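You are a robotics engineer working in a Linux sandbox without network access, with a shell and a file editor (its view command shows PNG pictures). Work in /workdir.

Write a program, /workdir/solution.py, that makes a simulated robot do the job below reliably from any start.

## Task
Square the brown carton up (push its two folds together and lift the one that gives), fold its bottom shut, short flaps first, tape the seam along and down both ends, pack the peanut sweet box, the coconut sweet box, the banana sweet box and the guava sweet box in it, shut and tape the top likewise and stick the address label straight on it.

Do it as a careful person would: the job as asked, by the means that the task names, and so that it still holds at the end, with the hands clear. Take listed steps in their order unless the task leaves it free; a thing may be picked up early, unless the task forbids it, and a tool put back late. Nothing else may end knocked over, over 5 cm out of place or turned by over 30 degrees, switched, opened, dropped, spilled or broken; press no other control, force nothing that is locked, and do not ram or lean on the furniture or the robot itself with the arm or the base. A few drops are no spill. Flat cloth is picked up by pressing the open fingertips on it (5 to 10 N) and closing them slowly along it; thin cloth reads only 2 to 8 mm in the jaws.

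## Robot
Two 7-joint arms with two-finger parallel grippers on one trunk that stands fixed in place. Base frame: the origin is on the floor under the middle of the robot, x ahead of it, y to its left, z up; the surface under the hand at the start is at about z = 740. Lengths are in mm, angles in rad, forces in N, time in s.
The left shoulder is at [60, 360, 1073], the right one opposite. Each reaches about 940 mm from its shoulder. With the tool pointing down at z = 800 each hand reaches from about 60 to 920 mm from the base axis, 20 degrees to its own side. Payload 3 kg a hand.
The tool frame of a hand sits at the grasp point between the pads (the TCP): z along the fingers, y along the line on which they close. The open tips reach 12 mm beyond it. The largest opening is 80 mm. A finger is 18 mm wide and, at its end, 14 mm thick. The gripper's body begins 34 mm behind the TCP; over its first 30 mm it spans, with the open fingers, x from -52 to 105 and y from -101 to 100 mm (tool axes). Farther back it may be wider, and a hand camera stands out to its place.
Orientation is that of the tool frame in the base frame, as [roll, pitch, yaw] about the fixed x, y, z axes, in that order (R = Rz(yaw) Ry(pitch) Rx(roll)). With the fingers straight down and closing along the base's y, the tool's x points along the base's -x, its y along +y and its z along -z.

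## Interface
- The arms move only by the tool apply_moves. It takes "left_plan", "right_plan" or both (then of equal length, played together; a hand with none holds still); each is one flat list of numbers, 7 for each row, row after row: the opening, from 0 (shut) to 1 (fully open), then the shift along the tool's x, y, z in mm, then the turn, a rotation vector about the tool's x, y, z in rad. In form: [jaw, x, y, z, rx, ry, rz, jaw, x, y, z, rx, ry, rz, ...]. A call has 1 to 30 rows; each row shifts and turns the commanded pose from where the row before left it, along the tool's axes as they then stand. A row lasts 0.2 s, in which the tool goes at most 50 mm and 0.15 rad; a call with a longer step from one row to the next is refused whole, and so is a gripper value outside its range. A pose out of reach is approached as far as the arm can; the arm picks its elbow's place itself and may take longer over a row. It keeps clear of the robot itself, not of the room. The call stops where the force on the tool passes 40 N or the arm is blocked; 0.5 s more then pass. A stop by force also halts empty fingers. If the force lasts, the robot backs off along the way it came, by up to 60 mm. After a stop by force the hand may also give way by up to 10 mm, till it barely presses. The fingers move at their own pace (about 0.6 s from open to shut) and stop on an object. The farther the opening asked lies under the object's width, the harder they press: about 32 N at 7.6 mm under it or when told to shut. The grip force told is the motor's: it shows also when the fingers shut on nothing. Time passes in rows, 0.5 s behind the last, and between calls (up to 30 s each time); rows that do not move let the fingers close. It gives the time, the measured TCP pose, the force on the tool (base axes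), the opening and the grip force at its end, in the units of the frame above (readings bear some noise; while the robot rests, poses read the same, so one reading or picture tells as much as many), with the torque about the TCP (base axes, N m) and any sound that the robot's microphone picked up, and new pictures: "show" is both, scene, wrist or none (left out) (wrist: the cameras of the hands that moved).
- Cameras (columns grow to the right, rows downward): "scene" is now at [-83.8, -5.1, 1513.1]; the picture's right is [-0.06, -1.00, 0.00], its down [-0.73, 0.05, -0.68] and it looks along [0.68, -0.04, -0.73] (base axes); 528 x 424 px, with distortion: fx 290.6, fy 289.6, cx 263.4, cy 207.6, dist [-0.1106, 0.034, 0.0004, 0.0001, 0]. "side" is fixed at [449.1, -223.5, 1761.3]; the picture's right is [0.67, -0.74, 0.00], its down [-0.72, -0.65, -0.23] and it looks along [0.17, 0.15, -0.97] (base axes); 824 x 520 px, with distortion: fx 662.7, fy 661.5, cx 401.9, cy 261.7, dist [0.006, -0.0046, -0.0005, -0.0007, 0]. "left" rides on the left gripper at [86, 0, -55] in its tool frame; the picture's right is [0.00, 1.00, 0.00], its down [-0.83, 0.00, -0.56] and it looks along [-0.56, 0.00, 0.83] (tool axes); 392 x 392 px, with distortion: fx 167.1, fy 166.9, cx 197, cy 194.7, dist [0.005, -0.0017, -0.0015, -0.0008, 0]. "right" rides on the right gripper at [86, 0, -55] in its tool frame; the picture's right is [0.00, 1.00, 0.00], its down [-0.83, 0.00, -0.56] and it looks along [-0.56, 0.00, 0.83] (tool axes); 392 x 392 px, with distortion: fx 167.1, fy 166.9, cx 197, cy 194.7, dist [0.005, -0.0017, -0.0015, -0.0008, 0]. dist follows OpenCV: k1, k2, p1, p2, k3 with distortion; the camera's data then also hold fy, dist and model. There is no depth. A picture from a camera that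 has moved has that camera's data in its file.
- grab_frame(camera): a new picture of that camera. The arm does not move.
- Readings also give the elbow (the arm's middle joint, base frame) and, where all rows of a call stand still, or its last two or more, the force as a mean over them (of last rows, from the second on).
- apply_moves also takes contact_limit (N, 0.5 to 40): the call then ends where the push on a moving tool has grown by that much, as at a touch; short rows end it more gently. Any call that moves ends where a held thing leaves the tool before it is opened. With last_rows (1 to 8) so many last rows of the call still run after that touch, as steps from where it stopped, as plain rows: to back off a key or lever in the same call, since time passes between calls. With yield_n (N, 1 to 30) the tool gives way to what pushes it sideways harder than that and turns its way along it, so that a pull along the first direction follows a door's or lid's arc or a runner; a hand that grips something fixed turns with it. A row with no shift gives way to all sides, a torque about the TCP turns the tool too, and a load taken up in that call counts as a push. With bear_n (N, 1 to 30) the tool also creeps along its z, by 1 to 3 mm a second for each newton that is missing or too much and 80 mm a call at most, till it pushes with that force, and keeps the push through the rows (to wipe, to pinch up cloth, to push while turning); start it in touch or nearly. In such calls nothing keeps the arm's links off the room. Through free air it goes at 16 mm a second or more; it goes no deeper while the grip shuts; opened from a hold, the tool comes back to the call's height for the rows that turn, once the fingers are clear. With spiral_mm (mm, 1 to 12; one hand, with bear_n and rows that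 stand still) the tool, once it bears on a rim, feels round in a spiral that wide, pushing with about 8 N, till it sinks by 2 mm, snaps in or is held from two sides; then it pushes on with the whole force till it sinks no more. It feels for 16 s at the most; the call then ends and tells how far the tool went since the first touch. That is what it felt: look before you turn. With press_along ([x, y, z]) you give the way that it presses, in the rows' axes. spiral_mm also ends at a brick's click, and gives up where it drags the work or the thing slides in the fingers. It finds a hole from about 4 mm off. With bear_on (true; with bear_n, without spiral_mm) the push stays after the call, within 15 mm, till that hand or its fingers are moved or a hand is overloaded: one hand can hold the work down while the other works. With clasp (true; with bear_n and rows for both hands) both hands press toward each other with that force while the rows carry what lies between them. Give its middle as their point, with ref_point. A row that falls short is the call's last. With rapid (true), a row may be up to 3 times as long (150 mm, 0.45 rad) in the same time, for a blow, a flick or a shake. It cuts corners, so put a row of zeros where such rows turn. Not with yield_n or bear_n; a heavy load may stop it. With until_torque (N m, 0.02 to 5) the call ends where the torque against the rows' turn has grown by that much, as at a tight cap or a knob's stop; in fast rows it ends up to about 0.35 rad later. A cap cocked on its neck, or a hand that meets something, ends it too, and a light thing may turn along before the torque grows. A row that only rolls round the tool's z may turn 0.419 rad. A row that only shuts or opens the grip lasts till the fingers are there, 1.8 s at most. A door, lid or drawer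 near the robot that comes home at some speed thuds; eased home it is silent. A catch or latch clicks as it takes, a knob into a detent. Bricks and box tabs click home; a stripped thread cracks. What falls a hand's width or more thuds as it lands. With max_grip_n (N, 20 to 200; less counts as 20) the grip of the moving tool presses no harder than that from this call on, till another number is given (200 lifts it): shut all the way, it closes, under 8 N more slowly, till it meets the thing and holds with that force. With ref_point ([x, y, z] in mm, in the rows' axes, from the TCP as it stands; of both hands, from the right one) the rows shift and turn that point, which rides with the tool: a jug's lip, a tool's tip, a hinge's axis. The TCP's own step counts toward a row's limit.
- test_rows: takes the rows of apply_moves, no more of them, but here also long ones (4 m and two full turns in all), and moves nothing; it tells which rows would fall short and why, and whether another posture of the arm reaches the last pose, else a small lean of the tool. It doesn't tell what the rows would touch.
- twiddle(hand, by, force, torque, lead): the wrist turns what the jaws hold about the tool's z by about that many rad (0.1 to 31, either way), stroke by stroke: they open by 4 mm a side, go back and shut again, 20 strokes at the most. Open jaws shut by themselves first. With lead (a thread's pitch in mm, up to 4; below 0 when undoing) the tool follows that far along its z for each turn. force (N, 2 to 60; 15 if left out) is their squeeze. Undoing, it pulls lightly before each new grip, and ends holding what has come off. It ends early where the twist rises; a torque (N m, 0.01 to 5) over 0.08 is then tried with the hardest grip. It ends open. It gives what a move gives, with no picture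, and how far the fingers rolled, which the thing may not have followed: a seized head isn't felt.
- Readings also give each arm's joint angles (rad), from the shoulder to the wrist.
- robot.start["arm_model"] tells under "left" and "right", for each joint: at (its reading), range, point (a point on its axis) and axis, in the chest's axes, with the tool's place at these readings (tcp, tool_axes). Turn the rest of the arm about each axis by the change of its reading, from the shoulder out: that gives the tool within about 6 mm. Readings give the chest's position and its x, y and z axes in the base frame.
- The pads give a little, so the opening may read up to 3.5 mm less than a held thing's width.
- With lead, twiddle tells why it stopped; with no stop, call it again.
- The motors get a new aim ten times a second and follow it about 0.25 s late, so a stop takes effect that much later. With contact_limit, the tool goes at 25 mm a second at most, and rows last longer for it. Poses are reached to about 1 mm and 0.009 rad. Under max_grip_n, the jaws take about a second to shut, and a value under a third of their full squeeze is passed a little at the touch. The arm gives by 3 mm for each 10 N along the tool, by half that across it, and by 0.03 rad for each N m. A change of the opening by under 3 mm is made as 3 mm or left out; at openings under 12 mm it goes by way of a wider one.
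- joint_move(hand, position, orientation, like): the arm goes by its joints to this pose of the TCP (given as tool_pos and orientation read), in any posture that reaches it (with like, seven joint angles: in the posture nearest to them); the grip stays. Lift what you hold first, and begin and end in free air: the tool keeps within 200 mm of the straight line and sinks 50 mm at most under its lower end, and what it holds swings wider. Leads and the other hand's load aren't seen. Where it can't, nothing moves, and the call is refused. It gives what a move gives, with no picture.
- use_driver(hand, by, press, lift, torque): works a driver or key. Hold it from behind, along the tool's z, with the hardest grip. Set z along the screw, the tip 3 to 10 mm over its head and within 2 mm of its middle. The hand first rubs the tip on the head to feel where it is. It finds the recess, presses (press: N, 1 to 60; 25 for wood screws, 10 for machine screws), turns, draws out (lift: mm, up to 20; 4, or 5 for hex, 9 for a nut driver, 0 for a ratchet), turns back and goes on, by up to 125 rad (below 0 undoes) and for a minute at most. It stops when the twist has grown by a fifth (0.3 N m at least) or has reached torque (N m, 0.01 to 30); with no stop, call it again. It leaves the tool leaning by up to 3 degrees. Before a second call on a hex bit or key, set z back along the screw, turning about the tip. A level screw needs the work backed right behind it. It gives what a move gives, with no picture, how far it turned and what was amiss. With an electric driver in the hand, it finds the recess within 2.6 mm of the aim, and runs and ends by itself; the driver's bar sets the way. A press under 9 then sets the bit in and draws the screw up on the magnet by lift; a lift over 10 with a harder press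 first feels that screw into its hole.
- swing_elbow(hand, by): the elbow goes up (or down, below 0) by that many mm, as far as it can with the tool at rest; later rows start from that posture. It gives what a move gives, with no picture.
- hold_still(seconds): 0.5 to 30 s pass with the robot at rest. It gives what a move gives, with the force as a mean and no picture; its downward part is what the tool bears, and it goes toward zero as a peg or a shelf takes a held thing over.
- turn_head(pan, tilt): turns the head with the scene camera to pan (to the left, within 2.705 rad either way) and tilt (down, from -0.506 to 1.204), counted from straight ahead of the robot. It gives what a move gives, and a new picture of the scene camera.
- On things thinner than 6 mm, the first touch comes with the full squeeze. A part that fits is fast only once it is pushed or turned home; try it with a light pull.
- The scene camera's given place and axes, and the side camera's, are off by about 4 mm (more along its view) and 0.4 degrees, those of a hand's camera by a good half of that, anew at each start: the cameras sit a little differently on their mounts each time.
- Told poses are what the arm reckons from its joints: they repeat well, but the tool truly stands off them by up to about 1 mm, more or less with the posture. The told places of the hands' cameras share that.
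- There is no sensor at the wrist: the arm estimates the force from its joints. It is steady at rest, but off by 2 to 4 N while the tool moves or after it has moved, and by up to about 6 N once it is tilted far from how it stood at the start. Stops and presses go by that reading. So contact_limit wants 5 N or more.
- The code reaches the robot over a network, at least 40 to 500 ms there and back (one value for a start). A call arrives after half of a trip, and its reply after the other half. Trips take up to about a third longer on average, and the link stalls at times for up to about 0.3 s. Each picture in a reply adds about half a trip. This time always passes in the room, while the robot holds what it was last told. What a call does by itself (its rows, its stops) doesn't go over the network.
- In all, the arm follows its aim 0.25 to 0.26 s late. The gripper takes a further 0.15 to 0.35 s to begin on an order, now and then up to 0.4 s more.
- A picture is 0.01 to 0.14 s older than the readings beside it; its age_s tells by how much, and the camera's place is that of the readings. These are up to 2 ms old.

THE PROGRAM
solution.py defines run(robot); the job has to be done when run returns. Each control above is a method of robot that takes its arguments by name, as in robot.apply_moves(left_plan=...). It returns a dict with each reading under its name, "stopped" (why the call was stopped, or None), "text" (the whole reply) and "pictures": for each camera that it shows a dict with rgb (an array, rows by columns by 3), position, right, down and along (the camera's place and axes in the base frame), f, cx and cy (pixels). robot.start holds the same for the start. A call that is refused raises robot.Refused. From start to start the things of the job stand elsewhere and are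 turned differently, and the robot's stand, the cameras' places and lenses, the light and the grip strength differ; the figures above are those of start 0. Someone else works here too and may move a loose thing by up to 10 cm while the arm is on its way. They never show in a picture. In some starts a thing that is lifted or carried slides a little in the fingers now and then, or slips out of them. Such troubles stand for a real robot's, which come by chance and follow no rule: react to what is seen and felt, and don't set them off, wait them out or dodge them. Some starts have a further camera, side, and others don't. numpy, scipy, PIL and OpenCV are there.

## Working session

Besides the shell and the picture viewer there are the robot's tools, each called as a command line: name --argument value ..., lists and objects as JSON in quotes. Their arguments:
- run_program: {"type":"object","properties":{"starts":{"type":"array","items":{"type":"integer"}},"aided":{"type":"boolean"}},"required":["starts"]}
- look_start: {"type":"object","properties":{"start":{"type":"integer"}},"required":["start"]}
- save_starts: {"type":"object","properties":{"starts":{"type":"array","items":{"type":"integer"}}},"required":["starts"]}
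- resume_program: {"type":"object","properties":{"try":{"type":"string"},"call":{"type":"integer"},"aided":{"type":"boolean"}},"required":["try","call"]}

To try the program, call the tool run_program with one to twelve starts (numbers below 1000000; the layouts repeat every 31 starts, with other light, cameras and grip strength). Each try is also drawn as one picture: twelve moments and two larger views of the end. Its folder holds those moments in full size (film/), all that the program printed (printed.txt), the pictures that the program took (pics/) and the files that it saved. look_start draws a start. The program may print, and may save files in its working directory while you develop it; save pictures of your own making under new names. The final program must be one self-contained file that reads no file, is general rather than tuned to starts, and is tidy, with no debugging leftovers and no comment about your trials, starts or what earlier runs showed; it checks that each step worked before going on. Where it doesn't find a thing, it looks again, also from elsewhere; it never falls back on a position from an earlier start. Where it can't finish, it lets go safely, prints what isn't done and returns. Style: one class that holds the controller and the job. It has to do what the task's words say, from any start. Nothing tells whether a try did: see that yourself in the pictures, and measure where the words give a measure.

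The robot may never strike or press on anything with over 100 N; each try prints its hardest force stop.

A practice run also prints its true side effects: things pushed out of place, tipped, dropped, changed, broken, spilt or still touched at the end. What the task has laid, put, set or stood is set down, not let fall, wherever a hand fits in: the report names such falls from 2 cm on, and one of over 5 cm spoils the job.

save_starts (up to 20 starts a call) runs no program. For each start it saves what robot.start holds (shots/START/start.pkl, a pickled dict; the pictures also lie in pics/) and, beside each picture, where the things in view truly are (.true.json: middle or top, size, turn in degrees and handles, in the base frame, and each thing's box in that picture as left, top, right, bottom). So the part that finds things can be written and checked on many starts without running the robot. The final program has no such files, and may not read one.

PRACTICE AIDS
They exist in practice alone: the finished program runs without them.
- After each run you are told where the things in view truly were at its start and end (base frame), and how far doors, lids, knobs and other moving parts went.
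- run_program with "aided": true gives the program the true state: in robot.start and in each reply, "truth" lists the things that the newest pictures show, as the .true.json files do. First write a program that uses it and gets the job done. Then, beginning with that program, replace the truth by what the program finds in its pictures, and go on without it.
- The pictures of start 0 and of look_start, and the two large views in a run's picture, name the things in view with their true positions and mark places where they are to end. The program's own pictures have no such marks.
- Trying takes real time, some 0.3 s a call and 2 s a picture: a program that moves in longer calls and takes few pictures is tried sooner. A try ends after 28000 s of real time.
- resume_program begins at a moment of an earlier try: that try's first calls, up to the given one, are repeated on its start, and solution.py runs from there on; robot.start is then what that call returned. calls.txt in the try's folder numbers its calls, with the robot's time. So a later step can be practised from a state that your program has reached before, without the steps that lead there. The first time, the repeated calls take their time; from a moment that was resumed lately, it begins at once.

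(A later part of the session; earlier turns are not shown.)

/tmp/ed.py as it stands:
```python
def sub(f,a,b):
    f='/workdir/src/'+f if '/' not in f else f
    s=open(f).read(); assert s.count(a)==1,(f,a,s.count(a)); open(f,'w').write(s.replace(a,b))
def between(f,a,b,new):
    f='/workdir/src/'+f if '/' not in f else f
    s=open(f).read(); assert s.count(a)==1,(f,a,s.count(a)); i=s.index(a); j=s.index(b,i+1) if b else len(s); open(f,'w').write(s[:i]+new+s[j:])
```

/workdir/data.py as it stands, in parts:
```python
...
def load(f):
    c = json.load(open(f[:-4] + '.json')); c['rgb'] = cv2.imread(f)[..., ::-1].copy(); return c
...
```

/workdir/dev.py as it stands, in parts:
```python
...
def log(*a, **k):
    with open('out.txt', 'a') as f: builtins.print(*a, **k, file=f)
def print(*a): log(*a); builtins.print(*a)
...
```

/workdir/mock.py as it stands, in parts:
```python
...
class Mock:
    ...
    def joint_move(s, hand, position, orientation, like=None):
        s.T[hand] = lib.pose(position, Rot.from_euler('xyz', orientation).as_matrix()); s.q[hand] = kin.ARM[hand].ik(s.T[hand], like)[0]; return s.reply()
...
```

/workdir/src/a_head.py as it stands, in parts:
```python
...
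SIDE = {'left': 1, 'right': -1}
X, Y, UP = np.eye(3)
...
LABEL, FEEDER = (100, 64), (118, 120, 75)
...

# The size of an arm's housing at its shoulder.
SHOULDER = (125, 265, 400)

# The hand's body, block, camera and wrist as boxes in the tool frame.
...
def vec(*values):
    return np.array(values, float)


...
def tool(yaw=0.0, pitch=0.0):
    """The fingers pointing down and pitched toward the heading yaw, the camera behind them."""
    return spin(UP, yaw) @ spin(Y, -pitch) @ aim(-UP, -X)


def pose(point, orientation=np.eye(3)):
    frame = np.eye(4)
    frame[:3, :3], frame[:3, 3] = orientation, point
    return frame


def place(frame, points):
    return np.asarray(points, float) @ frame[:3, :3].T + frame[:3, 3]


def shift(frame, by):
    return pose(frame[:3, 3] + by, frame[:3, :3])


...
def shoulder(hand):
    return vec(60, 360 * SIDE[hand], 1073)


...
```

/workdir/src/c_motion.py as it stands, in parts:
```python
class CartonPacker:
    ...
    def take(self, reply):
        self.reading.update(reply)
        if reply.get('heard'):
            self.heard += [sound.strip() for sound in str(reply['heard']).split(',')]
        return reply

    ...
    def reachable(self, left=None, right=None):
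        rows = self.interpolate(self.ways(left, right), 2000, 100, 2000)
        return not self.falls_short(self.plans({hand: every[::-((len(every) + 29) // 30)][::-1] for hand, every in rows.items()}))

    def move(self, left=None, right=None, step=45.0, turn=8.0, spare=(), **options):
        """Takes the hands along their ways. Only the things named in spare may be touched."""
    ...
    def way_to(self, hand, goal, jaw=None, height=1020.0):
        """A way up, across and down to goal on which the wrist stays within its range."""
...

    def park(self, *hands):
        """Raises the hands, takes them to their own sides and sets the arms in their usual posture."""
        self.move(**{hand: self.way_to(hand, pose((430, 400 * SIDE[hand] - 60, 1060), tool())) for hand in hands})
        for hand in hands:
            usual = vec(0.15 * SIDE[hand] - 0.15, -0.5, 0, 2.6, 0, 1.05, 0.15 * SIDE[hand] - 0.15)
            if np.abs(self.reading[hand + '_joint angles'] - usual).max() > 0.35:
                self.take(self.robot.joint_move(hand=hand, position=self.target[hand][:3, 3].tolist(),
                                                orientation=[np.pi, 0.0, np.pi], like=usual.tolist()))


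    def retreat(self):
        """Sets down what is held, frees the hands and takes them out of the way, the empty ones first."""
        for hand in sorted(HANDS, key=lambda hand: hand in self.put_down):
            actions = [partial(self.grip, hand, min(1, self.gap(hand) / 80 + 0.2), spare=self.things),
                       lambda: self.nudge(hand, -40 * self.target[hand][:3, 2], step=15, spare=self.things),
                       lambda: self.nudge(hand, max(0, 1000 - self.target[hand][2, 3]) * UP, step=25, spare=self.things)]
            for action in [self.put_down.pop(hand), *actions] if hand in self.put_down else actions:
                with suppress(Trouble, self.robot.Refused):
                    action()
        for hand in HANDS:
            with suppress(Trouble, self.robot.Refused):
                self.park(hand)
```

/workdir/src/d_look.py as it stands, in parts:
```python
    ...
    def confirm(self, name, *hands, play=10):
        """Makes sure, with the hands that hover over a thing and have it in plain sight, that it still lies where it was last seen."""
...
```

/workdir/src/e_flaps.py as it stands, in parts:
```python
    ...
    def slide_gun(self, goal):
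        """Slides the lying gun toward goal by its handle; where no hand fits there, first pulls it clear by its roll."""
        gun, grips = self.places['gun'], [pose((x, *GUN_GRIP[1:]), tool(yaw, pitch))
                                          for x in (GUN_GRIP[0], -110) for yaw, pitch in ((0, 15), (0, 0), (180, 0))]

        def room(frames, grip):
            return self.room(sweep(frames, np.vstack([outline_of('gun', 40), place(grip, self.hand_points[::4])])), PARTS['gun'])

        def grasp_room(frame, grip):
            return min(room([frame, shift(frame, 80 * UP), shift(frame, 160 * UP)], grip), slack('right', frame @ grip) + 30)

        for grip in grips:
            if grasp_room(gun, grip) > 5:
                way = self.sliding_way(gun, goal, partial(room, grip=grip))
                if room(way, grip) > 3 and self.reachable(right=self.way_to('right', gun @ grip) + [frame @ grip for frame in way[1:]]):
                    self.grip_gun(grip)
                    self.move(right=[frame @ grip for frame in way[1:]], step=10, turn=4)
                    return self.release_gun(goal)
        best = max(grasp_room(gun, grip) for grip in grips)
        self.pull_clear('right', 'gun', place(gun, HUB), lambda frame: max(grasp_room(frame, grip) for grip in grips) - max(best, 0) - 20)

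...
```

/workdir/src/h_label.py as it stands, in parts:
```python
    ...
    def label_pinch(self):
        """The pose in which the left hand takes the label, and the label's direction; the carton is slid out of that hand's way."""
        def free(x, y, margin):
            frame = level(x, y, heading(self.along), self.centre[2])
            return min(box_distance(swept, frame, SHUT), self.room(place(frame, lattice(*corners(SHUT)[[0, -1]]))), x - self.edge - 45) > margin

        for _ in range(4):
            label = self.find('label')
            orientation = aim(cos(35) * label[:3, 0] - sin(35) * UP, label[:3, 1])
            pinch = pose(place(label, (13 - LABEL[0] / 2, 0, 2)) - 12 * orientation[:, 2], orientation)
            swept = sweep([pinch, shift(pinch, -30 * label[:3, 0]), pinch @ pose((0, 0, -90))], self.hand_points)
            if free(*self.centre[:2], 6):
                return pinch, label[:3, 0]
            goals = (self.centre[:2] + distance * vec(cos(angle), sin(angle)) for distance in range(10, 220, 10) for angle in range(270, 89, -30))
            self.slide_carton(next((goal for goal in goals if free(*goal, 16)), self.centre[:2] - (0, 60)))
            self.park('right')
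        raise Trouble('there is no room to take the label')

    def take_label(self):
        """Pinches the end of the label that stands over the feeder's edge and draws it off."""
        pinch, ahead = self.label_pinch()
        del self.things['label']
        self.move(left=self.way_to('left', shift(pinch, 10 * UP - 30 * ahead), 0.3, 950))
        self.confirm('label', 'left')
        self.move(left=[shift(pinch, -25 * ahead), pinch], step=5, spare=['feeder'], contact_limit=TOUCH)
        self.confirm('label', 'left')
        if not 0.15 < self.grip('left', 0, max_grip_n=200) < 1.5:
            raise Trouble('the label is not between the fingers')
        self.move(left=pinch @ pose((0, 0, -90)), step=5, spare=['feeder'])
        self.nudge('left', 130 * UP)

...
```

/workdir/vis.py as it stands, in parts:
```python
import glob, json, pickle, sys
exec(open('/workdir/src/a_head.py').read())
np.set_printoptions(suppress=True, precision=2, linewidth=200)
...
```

View /workdir/v/m.png

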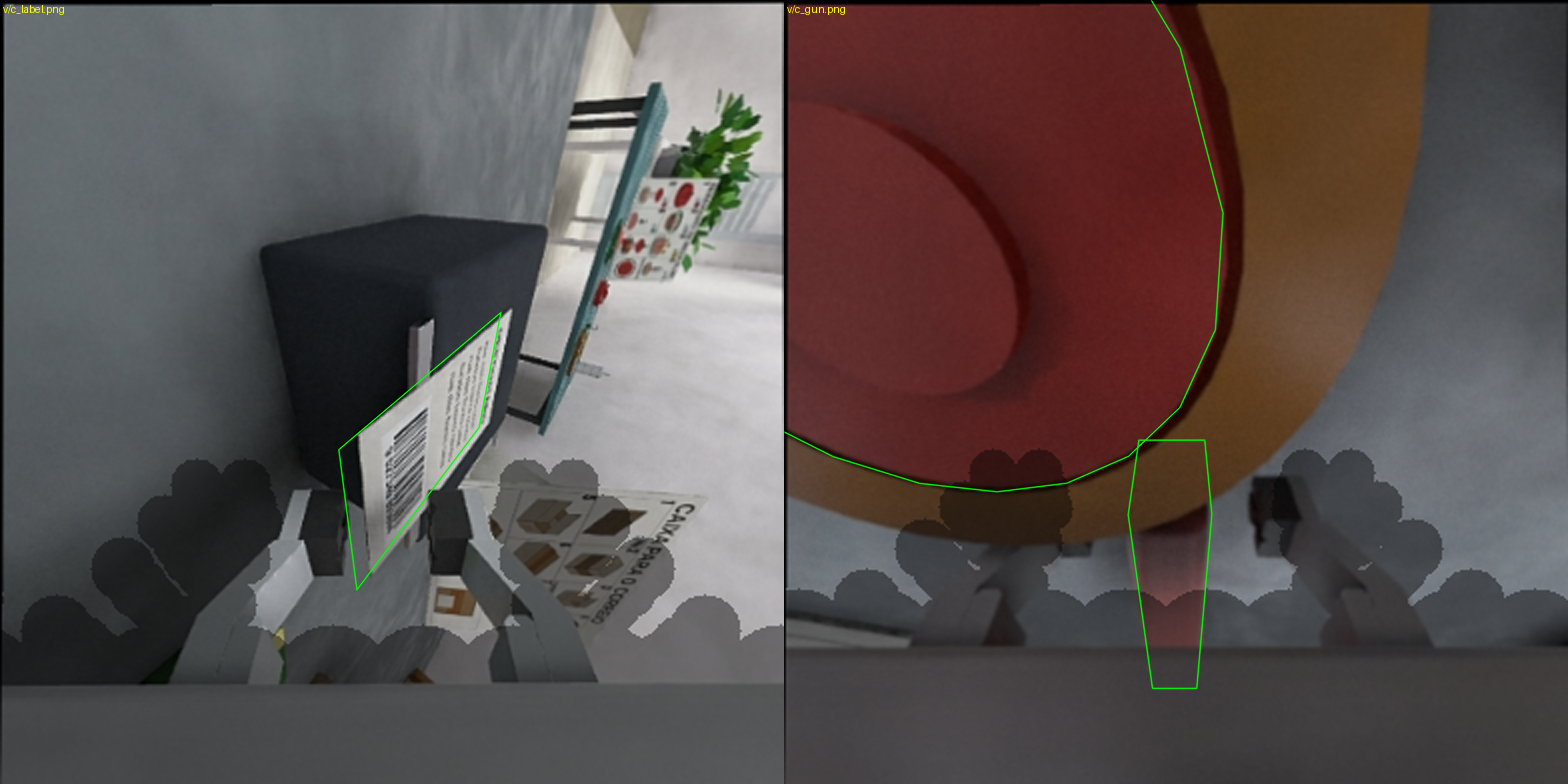

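```bash
cd /workdir; python3 - <<'E'
exec(open('/tmp/ed.py').read())
sub('h_label.py', '''        self.confirm('label', 'left')
        self.move(left=[shift(pinch, -25''', '''        self.confirm('label', 'left', play=15)
        self.move(left=[shift(pinch, -25''')
sub('h_label.py', '''        self.confirm('label', 'left')
        if not''', '''        self.confirm('label', 'left', play=20)
        if not''')
E
for r in 104_start120 104_start121 104_start113 104_start111; do echo == $r; grep -E "take_label" runs/$r/moves.txt | cut -c1-140 | head -8; grep -E "confirm.*take_label|see label|TROUBLE.*take_label" runs/$r/out.txt | cut -c1-200 | tail -7; done
```

```text
== 104_start120
764 t=1119 take_label:1524<lay_label:1535 l[792 -38 834] F[-0.3  0.4 -1.8] g25.3 
767 t=1122 take_label:1526<lay_label:1535 l[821 -37 823] F[-1.2 -1.  -3.2] g24.1 
770 t=1124 take_label:1528<lay_label:1535 l[824 -38 833] F[-0.1  0.  -1.3] g0.2 
796 t=1152 take_label:1524<lay_label:1535 l[792 -36 834] F[ 1.1 -0.6 -2.4] g23.6 
799 t=1155 take_label:1526<lay_label:1535 l[822 -36 824] F[ 0.4 -1.1 -3.1] g23.6 
802 t=1157 take_label:1528<lay_label:1535 l[824 -37 833] F[3.3 1.  8.5] g0.3 
804 t=1161 take_label:1530<lay_label:1535 l[749 -36 875] F[ 0.5  0.1 -3.8] g0.2 
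806 t=1163 take_label:1531<lay_label:1535 l[ 748  -36 1005] F[-0.1 -1.4 -2.4] g0.2 
  #765 confirm:745<take_label:1525 white [ 1.7  0.2 -0.8] 0.92
  #768 confirm:745<take_label:1527 white [ 1.3  0.8 -1.4] 0.77
TROUBLE 770 take_label:1528<lay_label:1535 stopped in row 2 (left hand): the force on the tool passed its limit at 40 N 
  #794 see label True 0.87 [868.5 -37.8] -0.1 err [-1.5  0.2] -0.1
  #797 confirm:745<take_label:1525 white [ 1.9  0.7 -0.5] 0.94
  #800 confirm:745<take_label:1527 white [ 3.  -0.2 -0.7] 0.83
[square_up #43 confirm:747 the peanut has been moved] [lay_label #770 take_label:1528 stopped in row 2 (left hand): the force on the tool passed its limit at 40 ] DONE
== 104_start121
660 t=914 take_label:1524<lay_label:1535 l[735 210 834] F[ 0.6 -1.1  2.3] g23.7 
663 t=916 take_label:1526<lay_label:1535 l[765 210 823] F[ 0.6 -0.3  1.9] g23.7 
666 t=918 take_label:1528<lay_label:1535 l[768 210 833] F[-1.4  0.9  5.7] g0.2 
691 t=943 take_label:1524<lay_label:1535 l[734 209 832] F[ 0.9 -0.7  0.5] g24.4 
694 t=946 take_label:1526<lay_label:1535 l[764 209 822] F[0.  2.3 3.3] g24.4 
697 t=948 take_label:1528<lay_label:1535 l[767 209 832] F[-0.2  0.1 17.4] g0.5 
699 t=952 take_label:1530<lay_label:1535 l[691 210 875] F[1.6 1.6 1.9] g0.2 
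701 t=953 take_label:1531<lay_label:1535 l[ 692  210 1005] F[1.1 0.5 1.3] g0.2 
  #658 see label True 0.95 [811.8 210.3] -0.1 err [-1.2  0.3] -0.1
  #661 confirm:745<take_label:1525 white [ 0.8  1.1 -0.5] 0.92
  #664 confirm:745<take_label:1527 white [ 0.2  0.4 -1. ] 0.72
TROUBLE 666 take_label:1528<lay_label:1535 stopped in row 1 (left hand): the force on the tool passed its limit at 40 N 
  #689 see label True 0.94 [811.9 209.6] -0.2 err [-1.1  0.6] -0.2
  #692 confirm:745<take_label:1525 white [ 1.3  1.5 -0. ] 0.90
  #695 confirm:745<take_label:1527 white [ 1.8  0.4 -0.1] 0.80
== 104_start113
764 t=998 take_label:1524<lay_label:1535 l[712 -48 834] F[-1.4 -4.4 -0.2] g24.0 
767 t=1000 take_label:1526<lay_label:1535 l[742 -44 824] F[-1.6 -3.2  0.1] g24.0 
770 t=1002 take_label:1528<lay_label:1535 l[741 -45 833] F[-6.2  0.8 15. ] g0.3 
772 t=1006 take_label:1530<lay_label:1535 l[669 -51 875] F[ 1.9 -2.5 -0.1] g0.2 
774 t=1008 take_label:1531<lay_label:1535 l[ 668  -51 1005] F[ 0.5 -1.6 -1.4] g0.2 
  #9 see label True 0.86 [782.8 -41.5] 5.6 err [-5.2  0.5] 0.6
  #32 see label True 0.74 [788.7 -40.9] 5.2 err [0.7 1.1] 0.2
  #731 see label True 0.78 [788.7 -40.5] 5.0 err [0.7 1.5] 0.0
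  #762 see label True 0.78 [788.5 -40.8] 5.0 err [0.5 1.2] 0.0
  #765 confirm:745<take_label:1525 white [-0.4 -0.2 -0.6] 0.93
  #768 confirm:745<take_label:1527 white [ 1.5 -0.6 -1. ] 0.63
== 104_start111
991 t=1578 take_label:1524<lay_label:1535 l[736  60 833] F[ 1.5  1.4 -0.4] g23.8 
994 t=1582 take_label:1526<lay_label:1535 l[766  60 824] F[ 1.4  0.6 -0.7] g23.8 
997 t=1584 take_label:1528<lay_label:1535 l[768  59 832] F[ 3.5  2.8 14.2] g0.3 
999 t=1589 take_label:1530<lay_label:1535 l[692  60 875] F[ 1.9  0.6 -1.3] g0.3 
1001 t=1591 take_label:1531<lay_label:1535 l[ 693   60 1005] F[ 1.2  1.7 -0.1] g0.3 
  #9 see label True 0.83 [814.9  50.4] -0.2 err [ 1.9 -9.6] -0.2
  #32 see label True 0.85 [813.5  60.1] -0.0 err [0.5 0.1] -0.0
  #989 see label True 0.88 [813.4  59.7] -0.0 err [ 0.4 -0.3] -0.0
  #992 confirm:745<take_label:1525 white [ 2.4 -1.3 -0.6] 0.82
  #995 confirm:745<take_label:1527 white [ 5.2 -2.3 -1.4] 0.51
```

```bash
cd /workdir; grep -E "slide_gun|grip_gun|release_gun" runs/104_start117/moves.txt | tail -14 | cut -c1-130; grep -A2 TROUBLE runs/104_start117/out.txt | tail -32 | head -14 | cut -c1-260; cat kin.py | head -50
```

```text
336 t=584 grip_gun:1144<take_gun:1219 r[ 454 -516  820] F[1.4 0.3 1.9] g47.8 
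339 t=588 grip_gun:1146<take_gun:1219 r[ 454 -516  775] F[ 2.1 -0.3  1.9] g47.8 
342 t=591 grip_gun:1149<take_gun:1219 r[ 454 -516  776] F[ 2.  -0.4  2. ] g22.1 
408 t=698 release_gun:1153<put_gun_down:1254 r[ 454 -517  776] F[ 1.1 -0.6  1. ] g48.0 
410 t=701 release_gun:1154<put_gun_down:1254 r[ 454 -517  836] F[ 2.3 -0.8 -0.5] g48.0 
705 t=1232 grip_gun:1144<take_gun:1219 r[ 455 -516  820] F[ 1.  -0.4  1.3] g47.8 
708 t=1236 grip_gun:1146<take_gun:1219 r[ 456 -517  776] F[ 1.5 -0.7  1. ] g47.8 
711 t=1240 grip_gun:1149<take_gun:1219 r[ 455 -517  776] F[ 0.5 -0.8  1.4] g22.1 
742 t=1289 grip_gun:1144<slide_gun:1172 r[ 502 -381  820] F[-1.1  0.5  2.1] g47.8 
745 t=1293 grip_gun:1146<slide_gun:1172 r[ 503 -382  775] F[-1.3 -0.3  1.5] g47.8 
748 t=1296 grip_gun:1149<slide_gun:1172 r[ 503 -382  775] F[-1.3  0.4  1.2] g22.1 
750 t=1303 slide_gun:1173<bring_gun:1185 r[ 456 -518  775] F[1.  2.3 1. ] g22.1 
752 t=1305 release_gun:1153<slide_gun:1174 r[ 456 -518  775] F[-0.9  1.2  1.1] g48.0 
754 t=1308 release_gun:1154<slide_gun:1174 r[ 456 -518  836] F[-0.9  0.7  1.6] g48.0 
    left [ 430.8  340.8 1064.7] [0.227, -0.548, -0.164, 2.618, -0.096, 1.07, 0.138]
    right [ 447.  -522.9  875.3] [-0.274, 0.328, -0.367, 2.248, -2.456, -0.55, 1.522]
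TROUBLE 781 <lambda>:553<retreat:556 out of reach: right hand would fall short: row 1, 2, 3, 4 (row 1: joint 5, 6 at its end (1 is at the shoulder); short by 20.0 mm and 0.0 rad; another posture of the arm reaches the last pose)
    left [ 430.3  340.5 1104.7] [0.225, -0.585, -0.152, 2.541, -0.091, 1.183, 0.136]
    right [ 437.3 -527.4  912.9] [-0.836, 0.239, 0.269, 2.213, -2.841, -0.571, 1.895]
TROUBLE 784 park:540<retreat:559 out of reach: right hand would fall short: row 1, 2, 3, 4, 5, 6, 7 (row 1: joint 5, 6 at its end (1 is at the shoulder); short by 34.0 mm and 0.0 rad; another posture of the arm reaches the last pose)
    left [ 430.7  340.1 1064.9] [0.248, -0.552, -0.182, 2.618, -0.108, 1.072, 0.148]
    right [ 437.2 -527.1  912.8] [-0.833, 0.239, 0.265, 2.213, -2.841, -0.571, 1.895]
TROUBLE 785 park:540<carton_views:766 out of reach: right hand would fall short: row 1, 2, 3, 4, 5, 6, 7 (row 1: joint 5, 6 at its end (1 is at the shoulder); short by 34.0 mm and 0.0 rad; another posture of the arm reaches the last pose)
    left [ 430.7  340.1 1064.9] [0.248, -0.552, -0.182, 2.618, -0.108, 1.072, 0.148]
    right [ 437.2 -527.1  912.8] [-0.833, 0.239, 0.265, 2.213, -2.841, -0.571, 1.895]
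TROUBLE 794 <lambda>:552<retreat:556 out of reach: right hand would fall short: row 1, 2, 3 (row 1: joint 5, 6 at its end (1 is at the shoulder); short by 13.0 mm and 0.0 rad; another posture of the arm reaches the last pose)
    left [ 429.9  340.1 1104.7] [0.246, -0.586, -0.169, 2.541, -0.101, 1.185, 0.147]
    right [ 437.1 -527.1  913.6] [-0.833, 0.237, 0.264, 2.213, -2.841, -0.574, 1.895]
exec(open('/workdir/lib.py').read())
O=pickle.load(open('/workdir/shots/22/start.pkl','rb')); ARM={h:Arm(O['arm_model'][h],O) for h in H}
def bfk(a,Q):
    N=len(Q); R=np.tile(np.eye(3),(N,1,1)); t=np.zeros((N,3)); P=np.zeros((N,7,3)); A=np.zeros((N,7,3))
    for i in range(7):
        P[:,i]=R@a.P[i]+t; A[:,i]=R@a.A[i]; d=(Q[:,i]-a.q0[i])[:,None,None]
        R=R@(np.eye(3)+np.sin(d)*a.K[i]+(1-np.cos(d))*a.K2[i]); t=P[:,i]-R@a.P[i]
    return R@a.T[:3,:3],R@a.T[:3,3]+t,P,A
def bik(a,T,Q,it=30,gain=.1):
    mid=(a.lo+a.hi)/2; half=(a.hi-a.lo)/2
    for k in range(it):
        R,t,P,A=bfk(a,Q)
        e=np.c_[(T[:3,3]-t)/300,Rot.from_matrix(T[:3,:3]@R.transpose(0,2,1)).as_rotvec()]; n=np.linalg.norm(e,axis=1)
        if k==it-1: break
        J=np.concatenate([np.cross(A,t[:,None]-P)/300,A],2).transpose(0,2,1)
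        Ji=J.transpose(0,2,1)@np.linalg.inv(J@J.transpose(0,2,1)+1e-3*np.eye(6))
        g=-gain*((Q-mid)/half)**7*(k<it-3)
        Q=np.clip(Q+(Ji@(e*np.minimum(1,.4/np.maximum(n,1e-9))[:,None])[...,None])[...,0]+((np.eye(7)-Ji@J)@g[...,None])[...,0],a.lo,a.hi)
    return Q,n,P
def families(h,way,i0,N=300,top=4):
    a=ARM[h]; rng=np.random.default_rng(0)
    Q,n,P=bik(a,way[i0],rng.uniform(a.lo,a.hi,(N,7)),50,.01); Q=Q[n<1e-3]
    if not len(Q): return []
    res={i0:Q}; sc=np.full(len(Q),9.); low=np.full(len(Q),9999.)
    for rg in(range(i0+1,len(way)),range(i0-1,-1,-1)):
        q=Q; prev=way[i0]
        for i in rg:
            for T in dense([prev,way[i]],40,.15):
                q,n,P=bik(a,T,q,6,.25)
                m=np.minimum(q-a.lo,a.hi-q).min(1)-n*20; low=np.minimum(low,np.minimum(P[:,3,2]-80,P[:,5,2]-80))
                body=np.min([np.hypot(*(P[:,3]*u+P[:,5]*(1-u))[:,:2].T) for u in(0,.5,1)],0)
                sc=np.minimum(sc,np.minimum(m,np.minimum((low-770)/100,(body-230)/100)))
            res[i]=q; prev=way[i]
    out=[]
    for k in np.argsort(-sc):
        if all(np.abs(res[i0][k]-o[2][i0])[[4,6]].max()>1.2 for o in out): out.append((sc[k],low[k],{i:res[i][k] for i in res}))
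        if len(out)==top: break
    return out
```

```bash
cd /workdir; python3 - <<'E'
import glob,json
for s in sorted(glob.glob('shots/*'),key=lambda d:int(d.split('/')[1]))[:31]:
    for f in glob.glob(s+'/pics/*scene.true.json')[:1]:
        t=json.load(open(f)); t=t['things'] if isinstance(t,dict) else t
        print(s,[(k['name'],k.get('centre'),k.get('size'),k.get('tilt')) for k in t if 'label' in k['name']])
E
grep -E "^(99[3-9]) " runs/104_start111/log.txt | cut -c1-200
```

```text
shots/0 [('address label', [759.0, 62.0, 815.0], [64.0, 100.0, 0.0], 0), ('label feeder', [792.0, 58.0, 777.0], [120.0, 118.0, 75.0], 0)]
shots/1 [('address label', [813.0, 10.0, 815.0], [64.0, 100.0, 0.0], 0)]
shots/2 [('address label', [813.0, 110.0, 815.0], [64.0, 100.0, 0.0], 0)]
shots/3 [('address label', [839.0, 12.0, 815.0], [64.0, 100.0, 0.0], 0)]
shots/4 [('address label', [830.0, 110.0, 815.0], [64.0, 100.0, 0.0], 0)]
shots/5 [('address label', [656.0, -42.0, 815.0], [64.0, 100.0, 0.0], 0), ('label feeder', [688.0, -34.0, 777.0], [120.0, 118.0, 75.0], 0)]
shots/6 [('address label', [778.0, 274.0, 815.0], [64.0, 100.0, 0.0], 0), ('label feeder', [810.0, 278.0, 777.0], [120.0, 118.0, 75.0], 0)]
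shots/7 [('address label', [671.0, 215.0, 815.0], [64.0, 100.0, 0.0], 0), ('label feeder', [704.0, 215.0, 777.0], [120.0, 118.0, 75.0], 0)]
shots/8 [('address label', [831.0, -18.0, 815.0], [64.0, 100.0, 0.0], 0), ('label feeder', [863.0, -8.0, 777.0], [120.0, 118.0, 75.0], 0)]
shots/9 [('address label', [871.0, 105.0, 815.0], [64.0, 100.0, 0.0], 0)]
shots/10 [('address label', [713.0, 210.0, 815.0], [64.0, 100.0, 0.0], 0), ('label feeder', [746.0, 210.0, 777.0], [120.0, 118.0, 75.0], 0)]
shots/11 [('address label', [775.0, 230.0, 815.0], [64.0, 100.0, 0.0], 0), ('label feeder', [807.0, 238.0, 777.0], [120.0, 118.0, 75.0], 0)]
shots/12 [('address label', [800.0, 91.0, 815.0], [64.0, 100.0, 0.0], 0), ('label feeder', [832.0, 81.0, 777.0], [120.0, 118.0, 75.0], 0)]
shots/13 [('address label', [748.0, 11.0, 815.0], [64.0, 100.0, 0.0], 0), ('label feeder', [780.0, 21.0, 777.0], [120.0, 118.0, 75.0], 0)]
shots/14 [('address label', [819.0, 0.0, 815.0], [64.0, 100.0, 0.0], 0), ('label feeder', [851.0, 6.0, 777.0], [120.0, 118.0, 75.0], 0)]
shots/15 [('address label', [808.0, -8.0, 815.0], [64.0, 100.0, 0.0], 0), ('label feeder', [840.0, -14.0, 777.0], [120.0, 118.0, 75.0], 0)]
shots/16 [('address label', [825.0, -103.0, 815.0], [64.0, 100.0, 0.0], 0), ('label feeder', [854.0, -88.0, 777.0], [120.0, 118.0, 75.0], 0)]
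shots/17 [('address label', [813.0, 60.0, 815.0], [64.0, 100.0, 0.0], 0), ('label feeder', [846.0, 60.0, 777.0], [120.0, 118.0, 75.0], 0)]
shots/18 [('address label', [813.0, 60.0, 815.0], [64.0, 100.0, 0.0], 0), ('label feeder', [846.0, 60.0, 777.0], [120.0, 118.0, 75.0], 0)]
shots/19 [('address label', [762.0, 45.0, 815.0], [64.0, 100.0, 0.0], 0), ('label feeder', [795.0, 40.0, 777.0], [120.0, 118.0, 75.0], 0)]
shots/20 [('address label', [788.0, -42.0, 815.0], [64.0, 100.0, 0.0], 0)]
shots/21 [('address label', [770.0, 45.0, 815.0], [64.0, 100.0, 0.0], 0), ('label feeder', [799.0, 61.0, 777.0], [120.0, 118.0, 75.0], 0)]
shots/22 [('address label', [713.0, 110.0, 815.0], [64.0, 100.0, 0.0], 0), ('label feeder', [746.0, 110.0, 777.0], [120.0, 118.0, 75.0], 0)]
shots/23 [('address label', [832.0, 93.0, 815.0], [64.0, 100.0, 0.0], 0)]
shots/24 [('address label', [624.0, 111.0, 815.0], [64.0, 100.0, 0.0], 0), ('label feeder', [657.0, 116.0, 777.0], [120.0, 118.0, 75.0], 0)]
shots/25 [('address label', [715.0, 177.0, 815.0], [64.0, 100.0, 0.0], 0), ('label feeder', [748.0, 177.0, 777.0], [120.0, 118.0, 75.0], 0)]
shots/26 [('address label', [634.0, -29.0, 815.0], [64.0, 100.0, 0.0], 0), ('label feeder', [665.0, -18.0, 777.0], [120.0, 118.0, 75.0], 0)]
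shots/27 [('address label', [869.0, -38.0, 815.0], [64.0, 100.0, 0.0], 0), ('label feeder', [902.0, -38.0, 777.0], [120.0, 118.0, 75.0], 0)]
shots/28 [('address label', [813.0, 210.0, 815.0], [64.0, 100.0, 0.0], 0)]
shots/29 [('address label', [911.0, 96.0, 815.0], [64.0, 100.0, 0.0], 0)]
shots/30 [('address label', [696.0, 29.0, 815.0], [64.0, 100.0, 0.0], 0), ('label feeder', [725.0, 12.0, 777.0], [120.0, 118.0, 75.0], 0)]
994 t=1581.5 l [766.1, 60.4, 824.6] F[1.4, 0.6, -0.7] g23.8 q[1.147, 1.278, -1.063, 1.639, -0.738, -0.302, 0.264] | r [430.2, -460.4, 1060.1] F[-0.9, -1.6, -0.4] g79.9 q[-0.274, -0.494, 0.01, 2.595, 0
995 t=None l None FNone gNone qNone | r None FNone gNone qNone  
997 t=1584.4 l [768.7, 59.9, 832.7] F[3.5, 2.8, 14.2] g0.3 q[1.162, 1.293, -1.094, 1.642, -0.717, -0.318, 0.267] | r [429.9, -460.4, 1060.3] F[0.0, -1.8, -0.5] g79.9 q[-0.274, -0.494, 0.01, 2.595, 0.0
999 t=1589.1 l [692.5, 60.8, 875.6] F[1.9, 0.6, -1.3] g0.3 q[1.422, 1.196, -1.229, 1.97, -0.766, -0.403, 0.305] | r [430.3, -460.4, 1060.1] F[0.2, -1.3, -0.8] g79.9 q[-0.274, -0.494, 0.01, 2.595, 0.00
```

```bash
cd /workdir; awk '$1>=713 && $1<=760 && $2!="t=None"' runs/104_start117/log.txt | sed -E 's/ l \[.*\| r/ r/' | cut -c1-150; grep -E "see gun|MOVED red" runs/104_start117/out.txt | tail -8 | cut -c1-120; python3 - <<'E'
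import pickle
O=pickle.load(open('/workdir/shots/22/start.pkl','rb'))
for j in O['arm_model']['right']['joints'] if 'joints' in O['arm_model']['right'] else O['arm_model']['right'].items(): print(j)
E
```

```text
713 t=1247.2 r [560.3, -434.5, 935.8] F[2.4, 2.5, 0.7] g0.0 q[-0.508, 0.838, 0.054, 1.517, 0.782, 2.162, 0.222]  stopped in row 28 (right hand): the h
715 t=1250.0 r [560.3, -434.5, 935.7] F[2.4, 2.6, 0.7] g0.0 q[-0.508, 0.838, 0.054, 1.517, 0.782, 2.162, 0.222]  
717 t=1252.2 r [560.3, -434.5, 935.7] F[2.3, 2.6, 0.7] g0.0 q[-0.508, 0.838, 0.054, 1.517, 0.782, 2.162, 0.222]  
719 t=1254.6 r [560.4, -434.6, 935.6] F[2.2, 3.1, 0.4] g0.0 q[-0.508, 0.838, 0.054, 1.517, 0.782, 2.162, 0.222]  
721 t=1257.0 r [560.3, -434.6, 935.7] F[2.1, 3.0, 0.5] g16.1 q[-0.508, 0.838, 0.054, 1.517, 0.782, 2.162, 0.222]  
723 t=1258.9 r [578.5, -469.8, 935.3] F[3.3, 3.5, -0.4] g16.1 q[-0.545, 0.942, 0.054, 1.33, 0.78, 2.243, 0.271]  
725 t=1260.9 r [578.7, -469.2, 998.7] F[3.9, 2.8, 1.1] g16.1 q[-0.557, 0.826, 0.063, 1.372, 0.822, 2.292, 0.34]  
727 t=1265.1 r [578.9, -469.9, 999.8] F[3.1, 3.0, -0.1] g16.1 q[-0.559, 0.827, 0.063, 1.368, 0.824, 2.295, 0.342]  
729 t=1269.5 r [430.4, -459.5, 1059.6] F[-0.5, -0.2, -0.3] g16.1 q[-0.375, -0.497, 0.106, 2.597, 0.059, 1.04, -0.314]  
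731 t=1273.3 r [433.8, -375.7, 1140.4] F[-1.4, 2.1, 1.0] g16.1 q[0.115, -0.677, -0.353, 2.576, 0.403, 1.138, -1.552]  
735 t=1279.3 r [500.5, -488.6, 1046.1] F[-0.8, -1.1, 0.3] g79.7 q[-0.342, -0.236, 0.056, 2.398, 0.016, 0.981, -0.01]  
738 t=1282.7 r [558.6, -400.4, 1046.1] F[-0.3, 1.2, 0.1] g79.7 q[-0.237, -0.115, 0.154, 2.269, 0.016, 0.986, -0.009]  
742 t=1289.1 r [502.9, -381.9, 820.3] F[-1.1, 0.5, 2.1] g47.8 q[-0.454, 0.248, 0.307, 2.576, -1.1, 0.264, 1.738]  
745 t=1293.0 r [503.3, -382.1, 775.8] F[-1.3, -0.3, 1.5] g47.8 q[-0.372, 0.396, 0.204, 2.491, -1.358, 0.237, 1.976]  
748 t=1296.2 r [503.2, -382.1, 775.7] F[-1.3, 0.4, 1.2] g22.1 q[-0.374, 0.396, 0.204, 2.491, -1.356, 0.239, 1.974]  
750 t=1302.9 r [456.2, -518.7, 775.8] F[1.0, 2.3, 1.0] g22.1 q[-0.513, 0.55, -0.136, 2.243, -2.208, -0.361, 1.215]  
752 t=1305.3 r [456.1, -518.3, 775.8] F[-0.9, 1.2, 1.1] g48.0 q[-0.543, 0.545, -0.108, 2.255, -2.194, -0.346, 1.19]  
754 t=1307.9 r [456.2, -518.8, 836.1] F[-0.9, 0.7, 1.6] g48.0 q[-0.356, 0.417, -0.276, 2.243, -2.36, -0.476, 1.422]  
757 t=1310.7 r [456.4, -518.3, 836.2] F[-0.6, 1.1, 2.0] g48.0 q[-0.354, 0.417, -0.276, 2.243, -2.36, -0.476, 1.422]  
759 t=1312.7 r [456.5, -518.3, 836.0] F[-0.4, 1.1, 0.5] g48.0 q[-0.354, 0.417, -0.276, 2.243, -2.36, -0.476, 1.422]  
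  #324 see gun True 0.93 [ 484.8 -483.8] 24.0 err [-0.2 -0.8] -0.0
  MOVED red tape gun [ 490. -441.  824.]@692.7 -> [ 485. -484.  769.]@696.1 yaw 24.0 tilt 0
  #419 see gun True 0.94 [ 486.2 -484.4] 24.1 err [ 1.2 -0.4] 0.1
  #692 see gun True 0.93 [ 485.3 -484.9] 23.7 err [ 0.3 -0.9] -0.3
  MOVED red tape gun [ 485. -485.  769.]@1239.7 -> [ 543. -399.  769.]@1252.2 yaw -47.0 tilt 0
  #736 see gun True 0.95 [ 542.5 -400.1] -48.4 err [-0.5 -1.1] -1.4
  #739 see gun True 0.96 [ 542.9 -400.3] -48.0 err [-0.1 -1.3] -1.0
  MOVED red tape gun [ 542. -400.  769.]@1296.2 -> [ 485. -487.  769.]@1302.9 yaw 24.0 tilt 0
('at', [0.0946, 0.10612, 0.03526, 2.08183, -0.00489, 0.95417, 0.13282])
('range', [[-2.86234, 2.86234], [-1.72788, 1.72788], [-2.86234, 2.86234], [0.10472, 3.03687], [-2.86234, 2.86234], [-0.57596, 3.12414], [-3.64774, 2.07694]])
('point', [[60.0, -360.0, 0.0], [60.0, -360.0, 0.0], [93.3, -356.8, 314.2], [174.7, -346.2, 305.5], [532.5, -298.9, 150.6], [532.5, -298.9, 150.6], [619.7, -287.4, 43.5]])
('axis', [[0.0, 0.0, 1.0], [-0.0944, 0.9955, 0.0], [0.1055, 0.01, 0.9944], [-0.1293, 0.9916, 0.0037], [0.8085, 0.1076, -0.5786], [-0.1321, 0.9912, -0.0002], [-0.0004, -0.0003, -1.0]])
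('slides', [False, False, False, False, False, False, False])
('tcp', [619.6, -287.4, -56.5])
('tool_axes', [[-1.0, 0.0003, 0.0004], [0.0003, 1.0, -0.0003], [-0.0004, -0.0003, -1.0]])
```

```bash
cd /workdir; python3 - <<'E'
exec(open('/tmp/ed.py').read())
sub('h_label.py', "pinch = pose(place(label, (13 - LABEL[0] / 2, 0, 2))", "pinch = pose(place(label, (13 - LABEL[0] / 2, 0, 9))")
sub('h_label.py', "shift(pinch, 10 * UP - 30 * ahead), 0.3, 950)", "shift(pinch, 10 * UP - 30 * ahead), 0.5, 950)")
sub('e_flaps.py', "for yaw, pitch in ((0, 15), (0, 0), (180, 0))]", "for yaw, pitch in ((0, 0), (0, 15), (180, 0))]")
between('c_motion.py', "    def park(self", "    def retreat(self)", '''    def unwind(self, hand, point):
        """Takes a hand to point by the joints, and its arm into the usual posture."""
        self.take(self.robot.joint_move(hand=hand, position=point.tolist(), orientation=[np.pi, 0.0, np.pi], like=POSTURE[hand]))
        self.target[hand] = pose(point, tool())

    def park(self, *hands):
        """Raises the hands, takes them to their own sides and sets the arms in their usual posture."""
        def way(hand):
            return self.way_to(hand, pose((430, 400 * SIDE[hand] - 60, 1060), tool()))

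        for hand in hands:
            if not self.reachable(**{hand: way(hand)[:1]}) or abs(self.reading[hand + '_joint angles'][4]) > 2.3:
                self.unwind(hand, vec(*self.target[hand][:2, 3], 1060))
        self.move(**{hand: way(hand) for hand in hands})
        for hand in hands:
            if np.abs(vec(*self.reading[hand + '_joint angles']) - POSTURE[hand]).max() > 0.35:
                self.unwind(hand, self.target[hand][:3, 3])

''')
sub('a_head.py', """# The size of an arm's housing at its shoulder.
SHOULDER = (125, 265, 400)
""", """# The size of an arm's housing at its shoulder, and the usual joint angles of the parked arms in rad.
SHOULDER = (125, 265, 400)
POSTURE = {'left': [0.0, -0.5, 0.0, 2.6, 0.0, 1.05, 0.0], 'right': [-0.3, -0.5, 0.0, 2.6, 0.0, 1.05, -0.3]}
""")
E
for d in runs/104_*; do python3 - $d <<'E'
import sys,re,numpy as np
d=sys.argv[1]; Q=[]
for l in open(d+'/log.txt'):
    q=re.findall(r'q\[([^\]]*)\]',l)
    if len(q)==2: Q.append([[float(x) for x in s.split(',')] for s in q])
Q=np.array(Q); print(d[-3:],'q5',Q[:,:,4].min(0),Q[:,:,4].max(0),'q6min',Q[:,:,5].min(0))
E
done; grep -E "run_tape|hold_seam|take_gun" runs/104_start119/moves.txt | sed -n '1,32p' | cut -c1-170 | sed -E 's/<run_tape:[0-9]+|<tape:[0-9]+//'; grep -E "^spots" runs/10[14]_*/out.txt | cut -c1-90
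```

```text
110 q5 [-1.114 -2.328] [2.429 1.733] q6min [-0.412  0.36 ]
111 q5 [-1.023 -2.213] [2.339 1.763] q6min [-0.403  0.396]
112 q5 [-0.564 -2.407] [0.606 0.618] q6min [0.295 0.396]
113 q5 [-1.595 -2.381] [2.34  1.703] q6min [-0.223  0.405]
114 q5 [-0.977 -2.34 ] [0.963 1.546] q6min [0.342 0.291]
115 q5 [-0.531 -0.243] [0.258 0.08 ] q6min [0.298 1.019]
116 q5 [-0.939 -0.572] [1.005 1.41 ] q6min [ 0.408 -0.567]
117 q5 [-1.328 -2.841] [2.55  1.627] q6min [-0.044 -0.574]
118 q5 [-2.616 -2.101] [2.426 1.698] q6min [-0.202  0.26 ]
119 q5 [-0.963 -1.836] [0.993 1.578] q6min [0.143 0.009]
120 q5 [-1.321 -2.402] [2.293 1.785] q6min [-0.038  0.497]
121 q5 [-2.539 -0.935] [2.288 1.785] q6min [-0.079 -0.152]
336 t=452 hold_seam:1132 l[ 435 -255 1002] F[-0.7 -1.2  2. ] g79.9 
338 t=454 hold_seam:1134 l[ 435 -255  945] F[-0.9 -0.5  8.7] g79.9 
340 t=458 hold_seam:1135 l[ 435 -255  943] F[-0.8 -1.3  5.7] g24.5 
342 t=460 hold_seam:1136 l[ 435 -255  932] F[-2.  -0.4 12.9] g23.4 
344 t=463 grip_gun:1144<take_gun:1219 r[ 500 -611  820] F[ 1.1 -1.3  2.2] g47.9 
347 t=465 grip_gun:1146<take_gun:1219 r[ 500 -611  776] F[ 1.3 -4.   1.8] g47.9 
350 t=468 grip_gun:1149<take_gun:1219 r[ 500 -610  776] F[ 0.7 -3.5  2.1] g22.0 
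354 t=477 take_gun:1222<take_gun:1717 r[ 632 -493  941] F[-0.4 -2.6 -6.4] g22.0 
366 t=484 take_gun:1224<take_gun:1717 r[ 631 -493 1146] F[ 0.8 -2.6 -7.4] g22.0 
370 t=488 run_tape:1277 r[ 633 -264 1057] F[-0.5 -1.4 -4.8] g22.0 
372 t=490 run_tape:1279 r[ 612 -264 1061] F[ 6.6 -1.4 -7.2] g22.0 rip
374 t=493 run_tape:1279 r[ 611 -264 1108] F[-0.7 -4.1 -5.6] g22.0 rip
376 t=495 run_tape:1280 r[ 606 -264 1117] F[ 0.9 -2.4 -6.4] g22.0 
378 t=498 run_tape:1281 r[ 544 -263 1116] F[ 1.5 -3.7  5. ] g22.0 rip rip
380 t=503 run_tape:1284 l[ 494 -199  942] F[-1.3 -0.3  0.3] g79.9 
382 t=505 run_tape:1285 l[ 495 -200  933] F[-3.5  1.3 15.9] g79.9 
386 t=518 run_tape:1286 r[ 278 -260 1077] F[ 1.2 -5.1 -1.6] g22.3 rip rip rip rip rip rip rip
389 t=522 run_tape:1295 r[ 242 -259 1044] F[ 6.  -1.3  1.7] g25.9 
391 t=524 run_tape:1297 r[ 251 -259 1036] F[ 1.  -3.6 -2.2] g25.6 
393 t=526 run_tape:1297 r[ 252 -260 1012] F[ 4.   0.1 -2.2] g25.2 
395 t=527 run_tape:1298 r[ 238 -260 1009] F[ 15.3   0.8 -13. ] g28.4 
397 t=530 run_tape:1299 l[ 496  -50 1034] F[-0.7 -2.3  1.2] g79.9 r[ 352 -260 1167] F[-1.  -2.9 -6.6] g22.0 
444 t=584 hold_seam:1132 l[ 435 -257 1002] F[-2.  -0.2  0.5] g79.9 
446 t=586 hold_seam:1134 l[ 436 -257  940] F[-1.   0.2  1.7] g79.9 
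448 t=590 hold_seam:1135 l[ 436 -257  941] F[-1.   0.2  1.6] g23.0 
450 t=592 hold_seam:1136 l[ 436 -258  932] F[-1.3 -1.2  9.9] g23.0 
452 t=595 grip_gun:1144<take_gun:1219 r[ 510 -616  821] F[ 3.3 -3.9  1.8] g47.9 
455 t=598 grip_gun:1146<take_gun:1219 r[ 510 -616  776] F[ 1.8 -2.3  1.3] g47.9 
458 t=600 grip_gun:1149<take_gun:1219 r[ 510 -616  777] F[ 1.7 -3.5  0.8] g22.0 
462 t=610 take_gun:1222<take_gun:1717 r[ 632 -497  942] F[-2.1 -0.4 -6.3] g22.0 
476 t=619 take_gun:1224<take_gun:1717 r[ 632 -494 1146] F[-0.3 -1.9 -7.2] g22.0 
480 t=622 run_tape:1277 r[ 634 -268 1055] F[-1.  -1.4 -3.6] g22.0 
runs/101_start101/out.txt:spots [ 610. -300.] [ 615. -135.] edge 500.0 ['peanut', 'banana'
runs/101_start103/out.txt:spots [ 564. -120.] [ 565. -195.] edge 404.0 ['peanut']
runs/101_start105/out.txt:spots [ 608. -240.] [ 563. -195.] edge 448.0 []
runs/101_start106/out.txt:spots [ 600. -300.] [ 555. -210.] edge 440.0 ['peanut']
runs/101_start107/out.txt:spots [ 631. -260.] [ 611. -150.] edge 496.0 ['peanut', 'banana'
runs/101_start108/out.txt:spots [ 583. -340.] [ 533. -225.] edge 448.0 []
runs/101_start109/out.txt:spots [ 591. -320.] [ 571. -195.] edge 456.0 ['peanut']
runs/101_start94/out.txt:spots [ 627. -280.] [ 577. -195.] edge 492.0 ['peanut']
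runs/101_start95/out.txt:spots [ 589. -240.] [ 604. -150.] edge 504.0 []
runs/101_start98/out.txt:spots [ 545. -360.] [ 545. -240.] edge 460.0 []
runs/101_start99/out.txt:spots [ 646. -220.] [ 621. -135.] edge 536.0 []
runs/104_start110/out.txt:spots [ 594. -300.] [ 569. -195.] edge 484.0 ['peanut']
runs/104_start111/out.txt:spots [ 610. -280.] [ 600. -165.] edge 500.0 []
runs/104_start112/out.txt:spots [ 606. -280.] [ 596. -165.] edge 496.0 []
runs/104_start113/out.txt:spots [ 616. -300.] [ 571. -195.] edge 456.0 ['peanut', 'banana'
runs/104_start114/out.txt:spots [ 568. -280.] [ 535. -225.] edge 408.0 ['peanut', 'banana'
runs/104_start115/out.txt:spots [ 581. -200.] [ 565. -195.] edge 396.0 []
runs/104_start116/out.txt:spots [ 652. -260.] [ 607. -150.] edge 492.0 ['peanut']
runs/104_start117/out.txt:spots [ 440. -120.] [ 505. -180.] edge 252.0 ['peanut', 'banana'
runs/104_start118/out.txt:spots [ 581. -260.] [ 565. -195.] edge 396.0 []
runs/104_start119/out.txt:spots [ 440. -260.] [ 505. -255.] edge 248.0 ['banana']
runs/104_start120/out.txt:spots [ 652. -260.] [ 607. -150.] edge 492.0 ['banana']
runs/104_start121/out.txt:spots [ 656. -120.] [ 611. -150.] edge 496.0 ['peanut']
```

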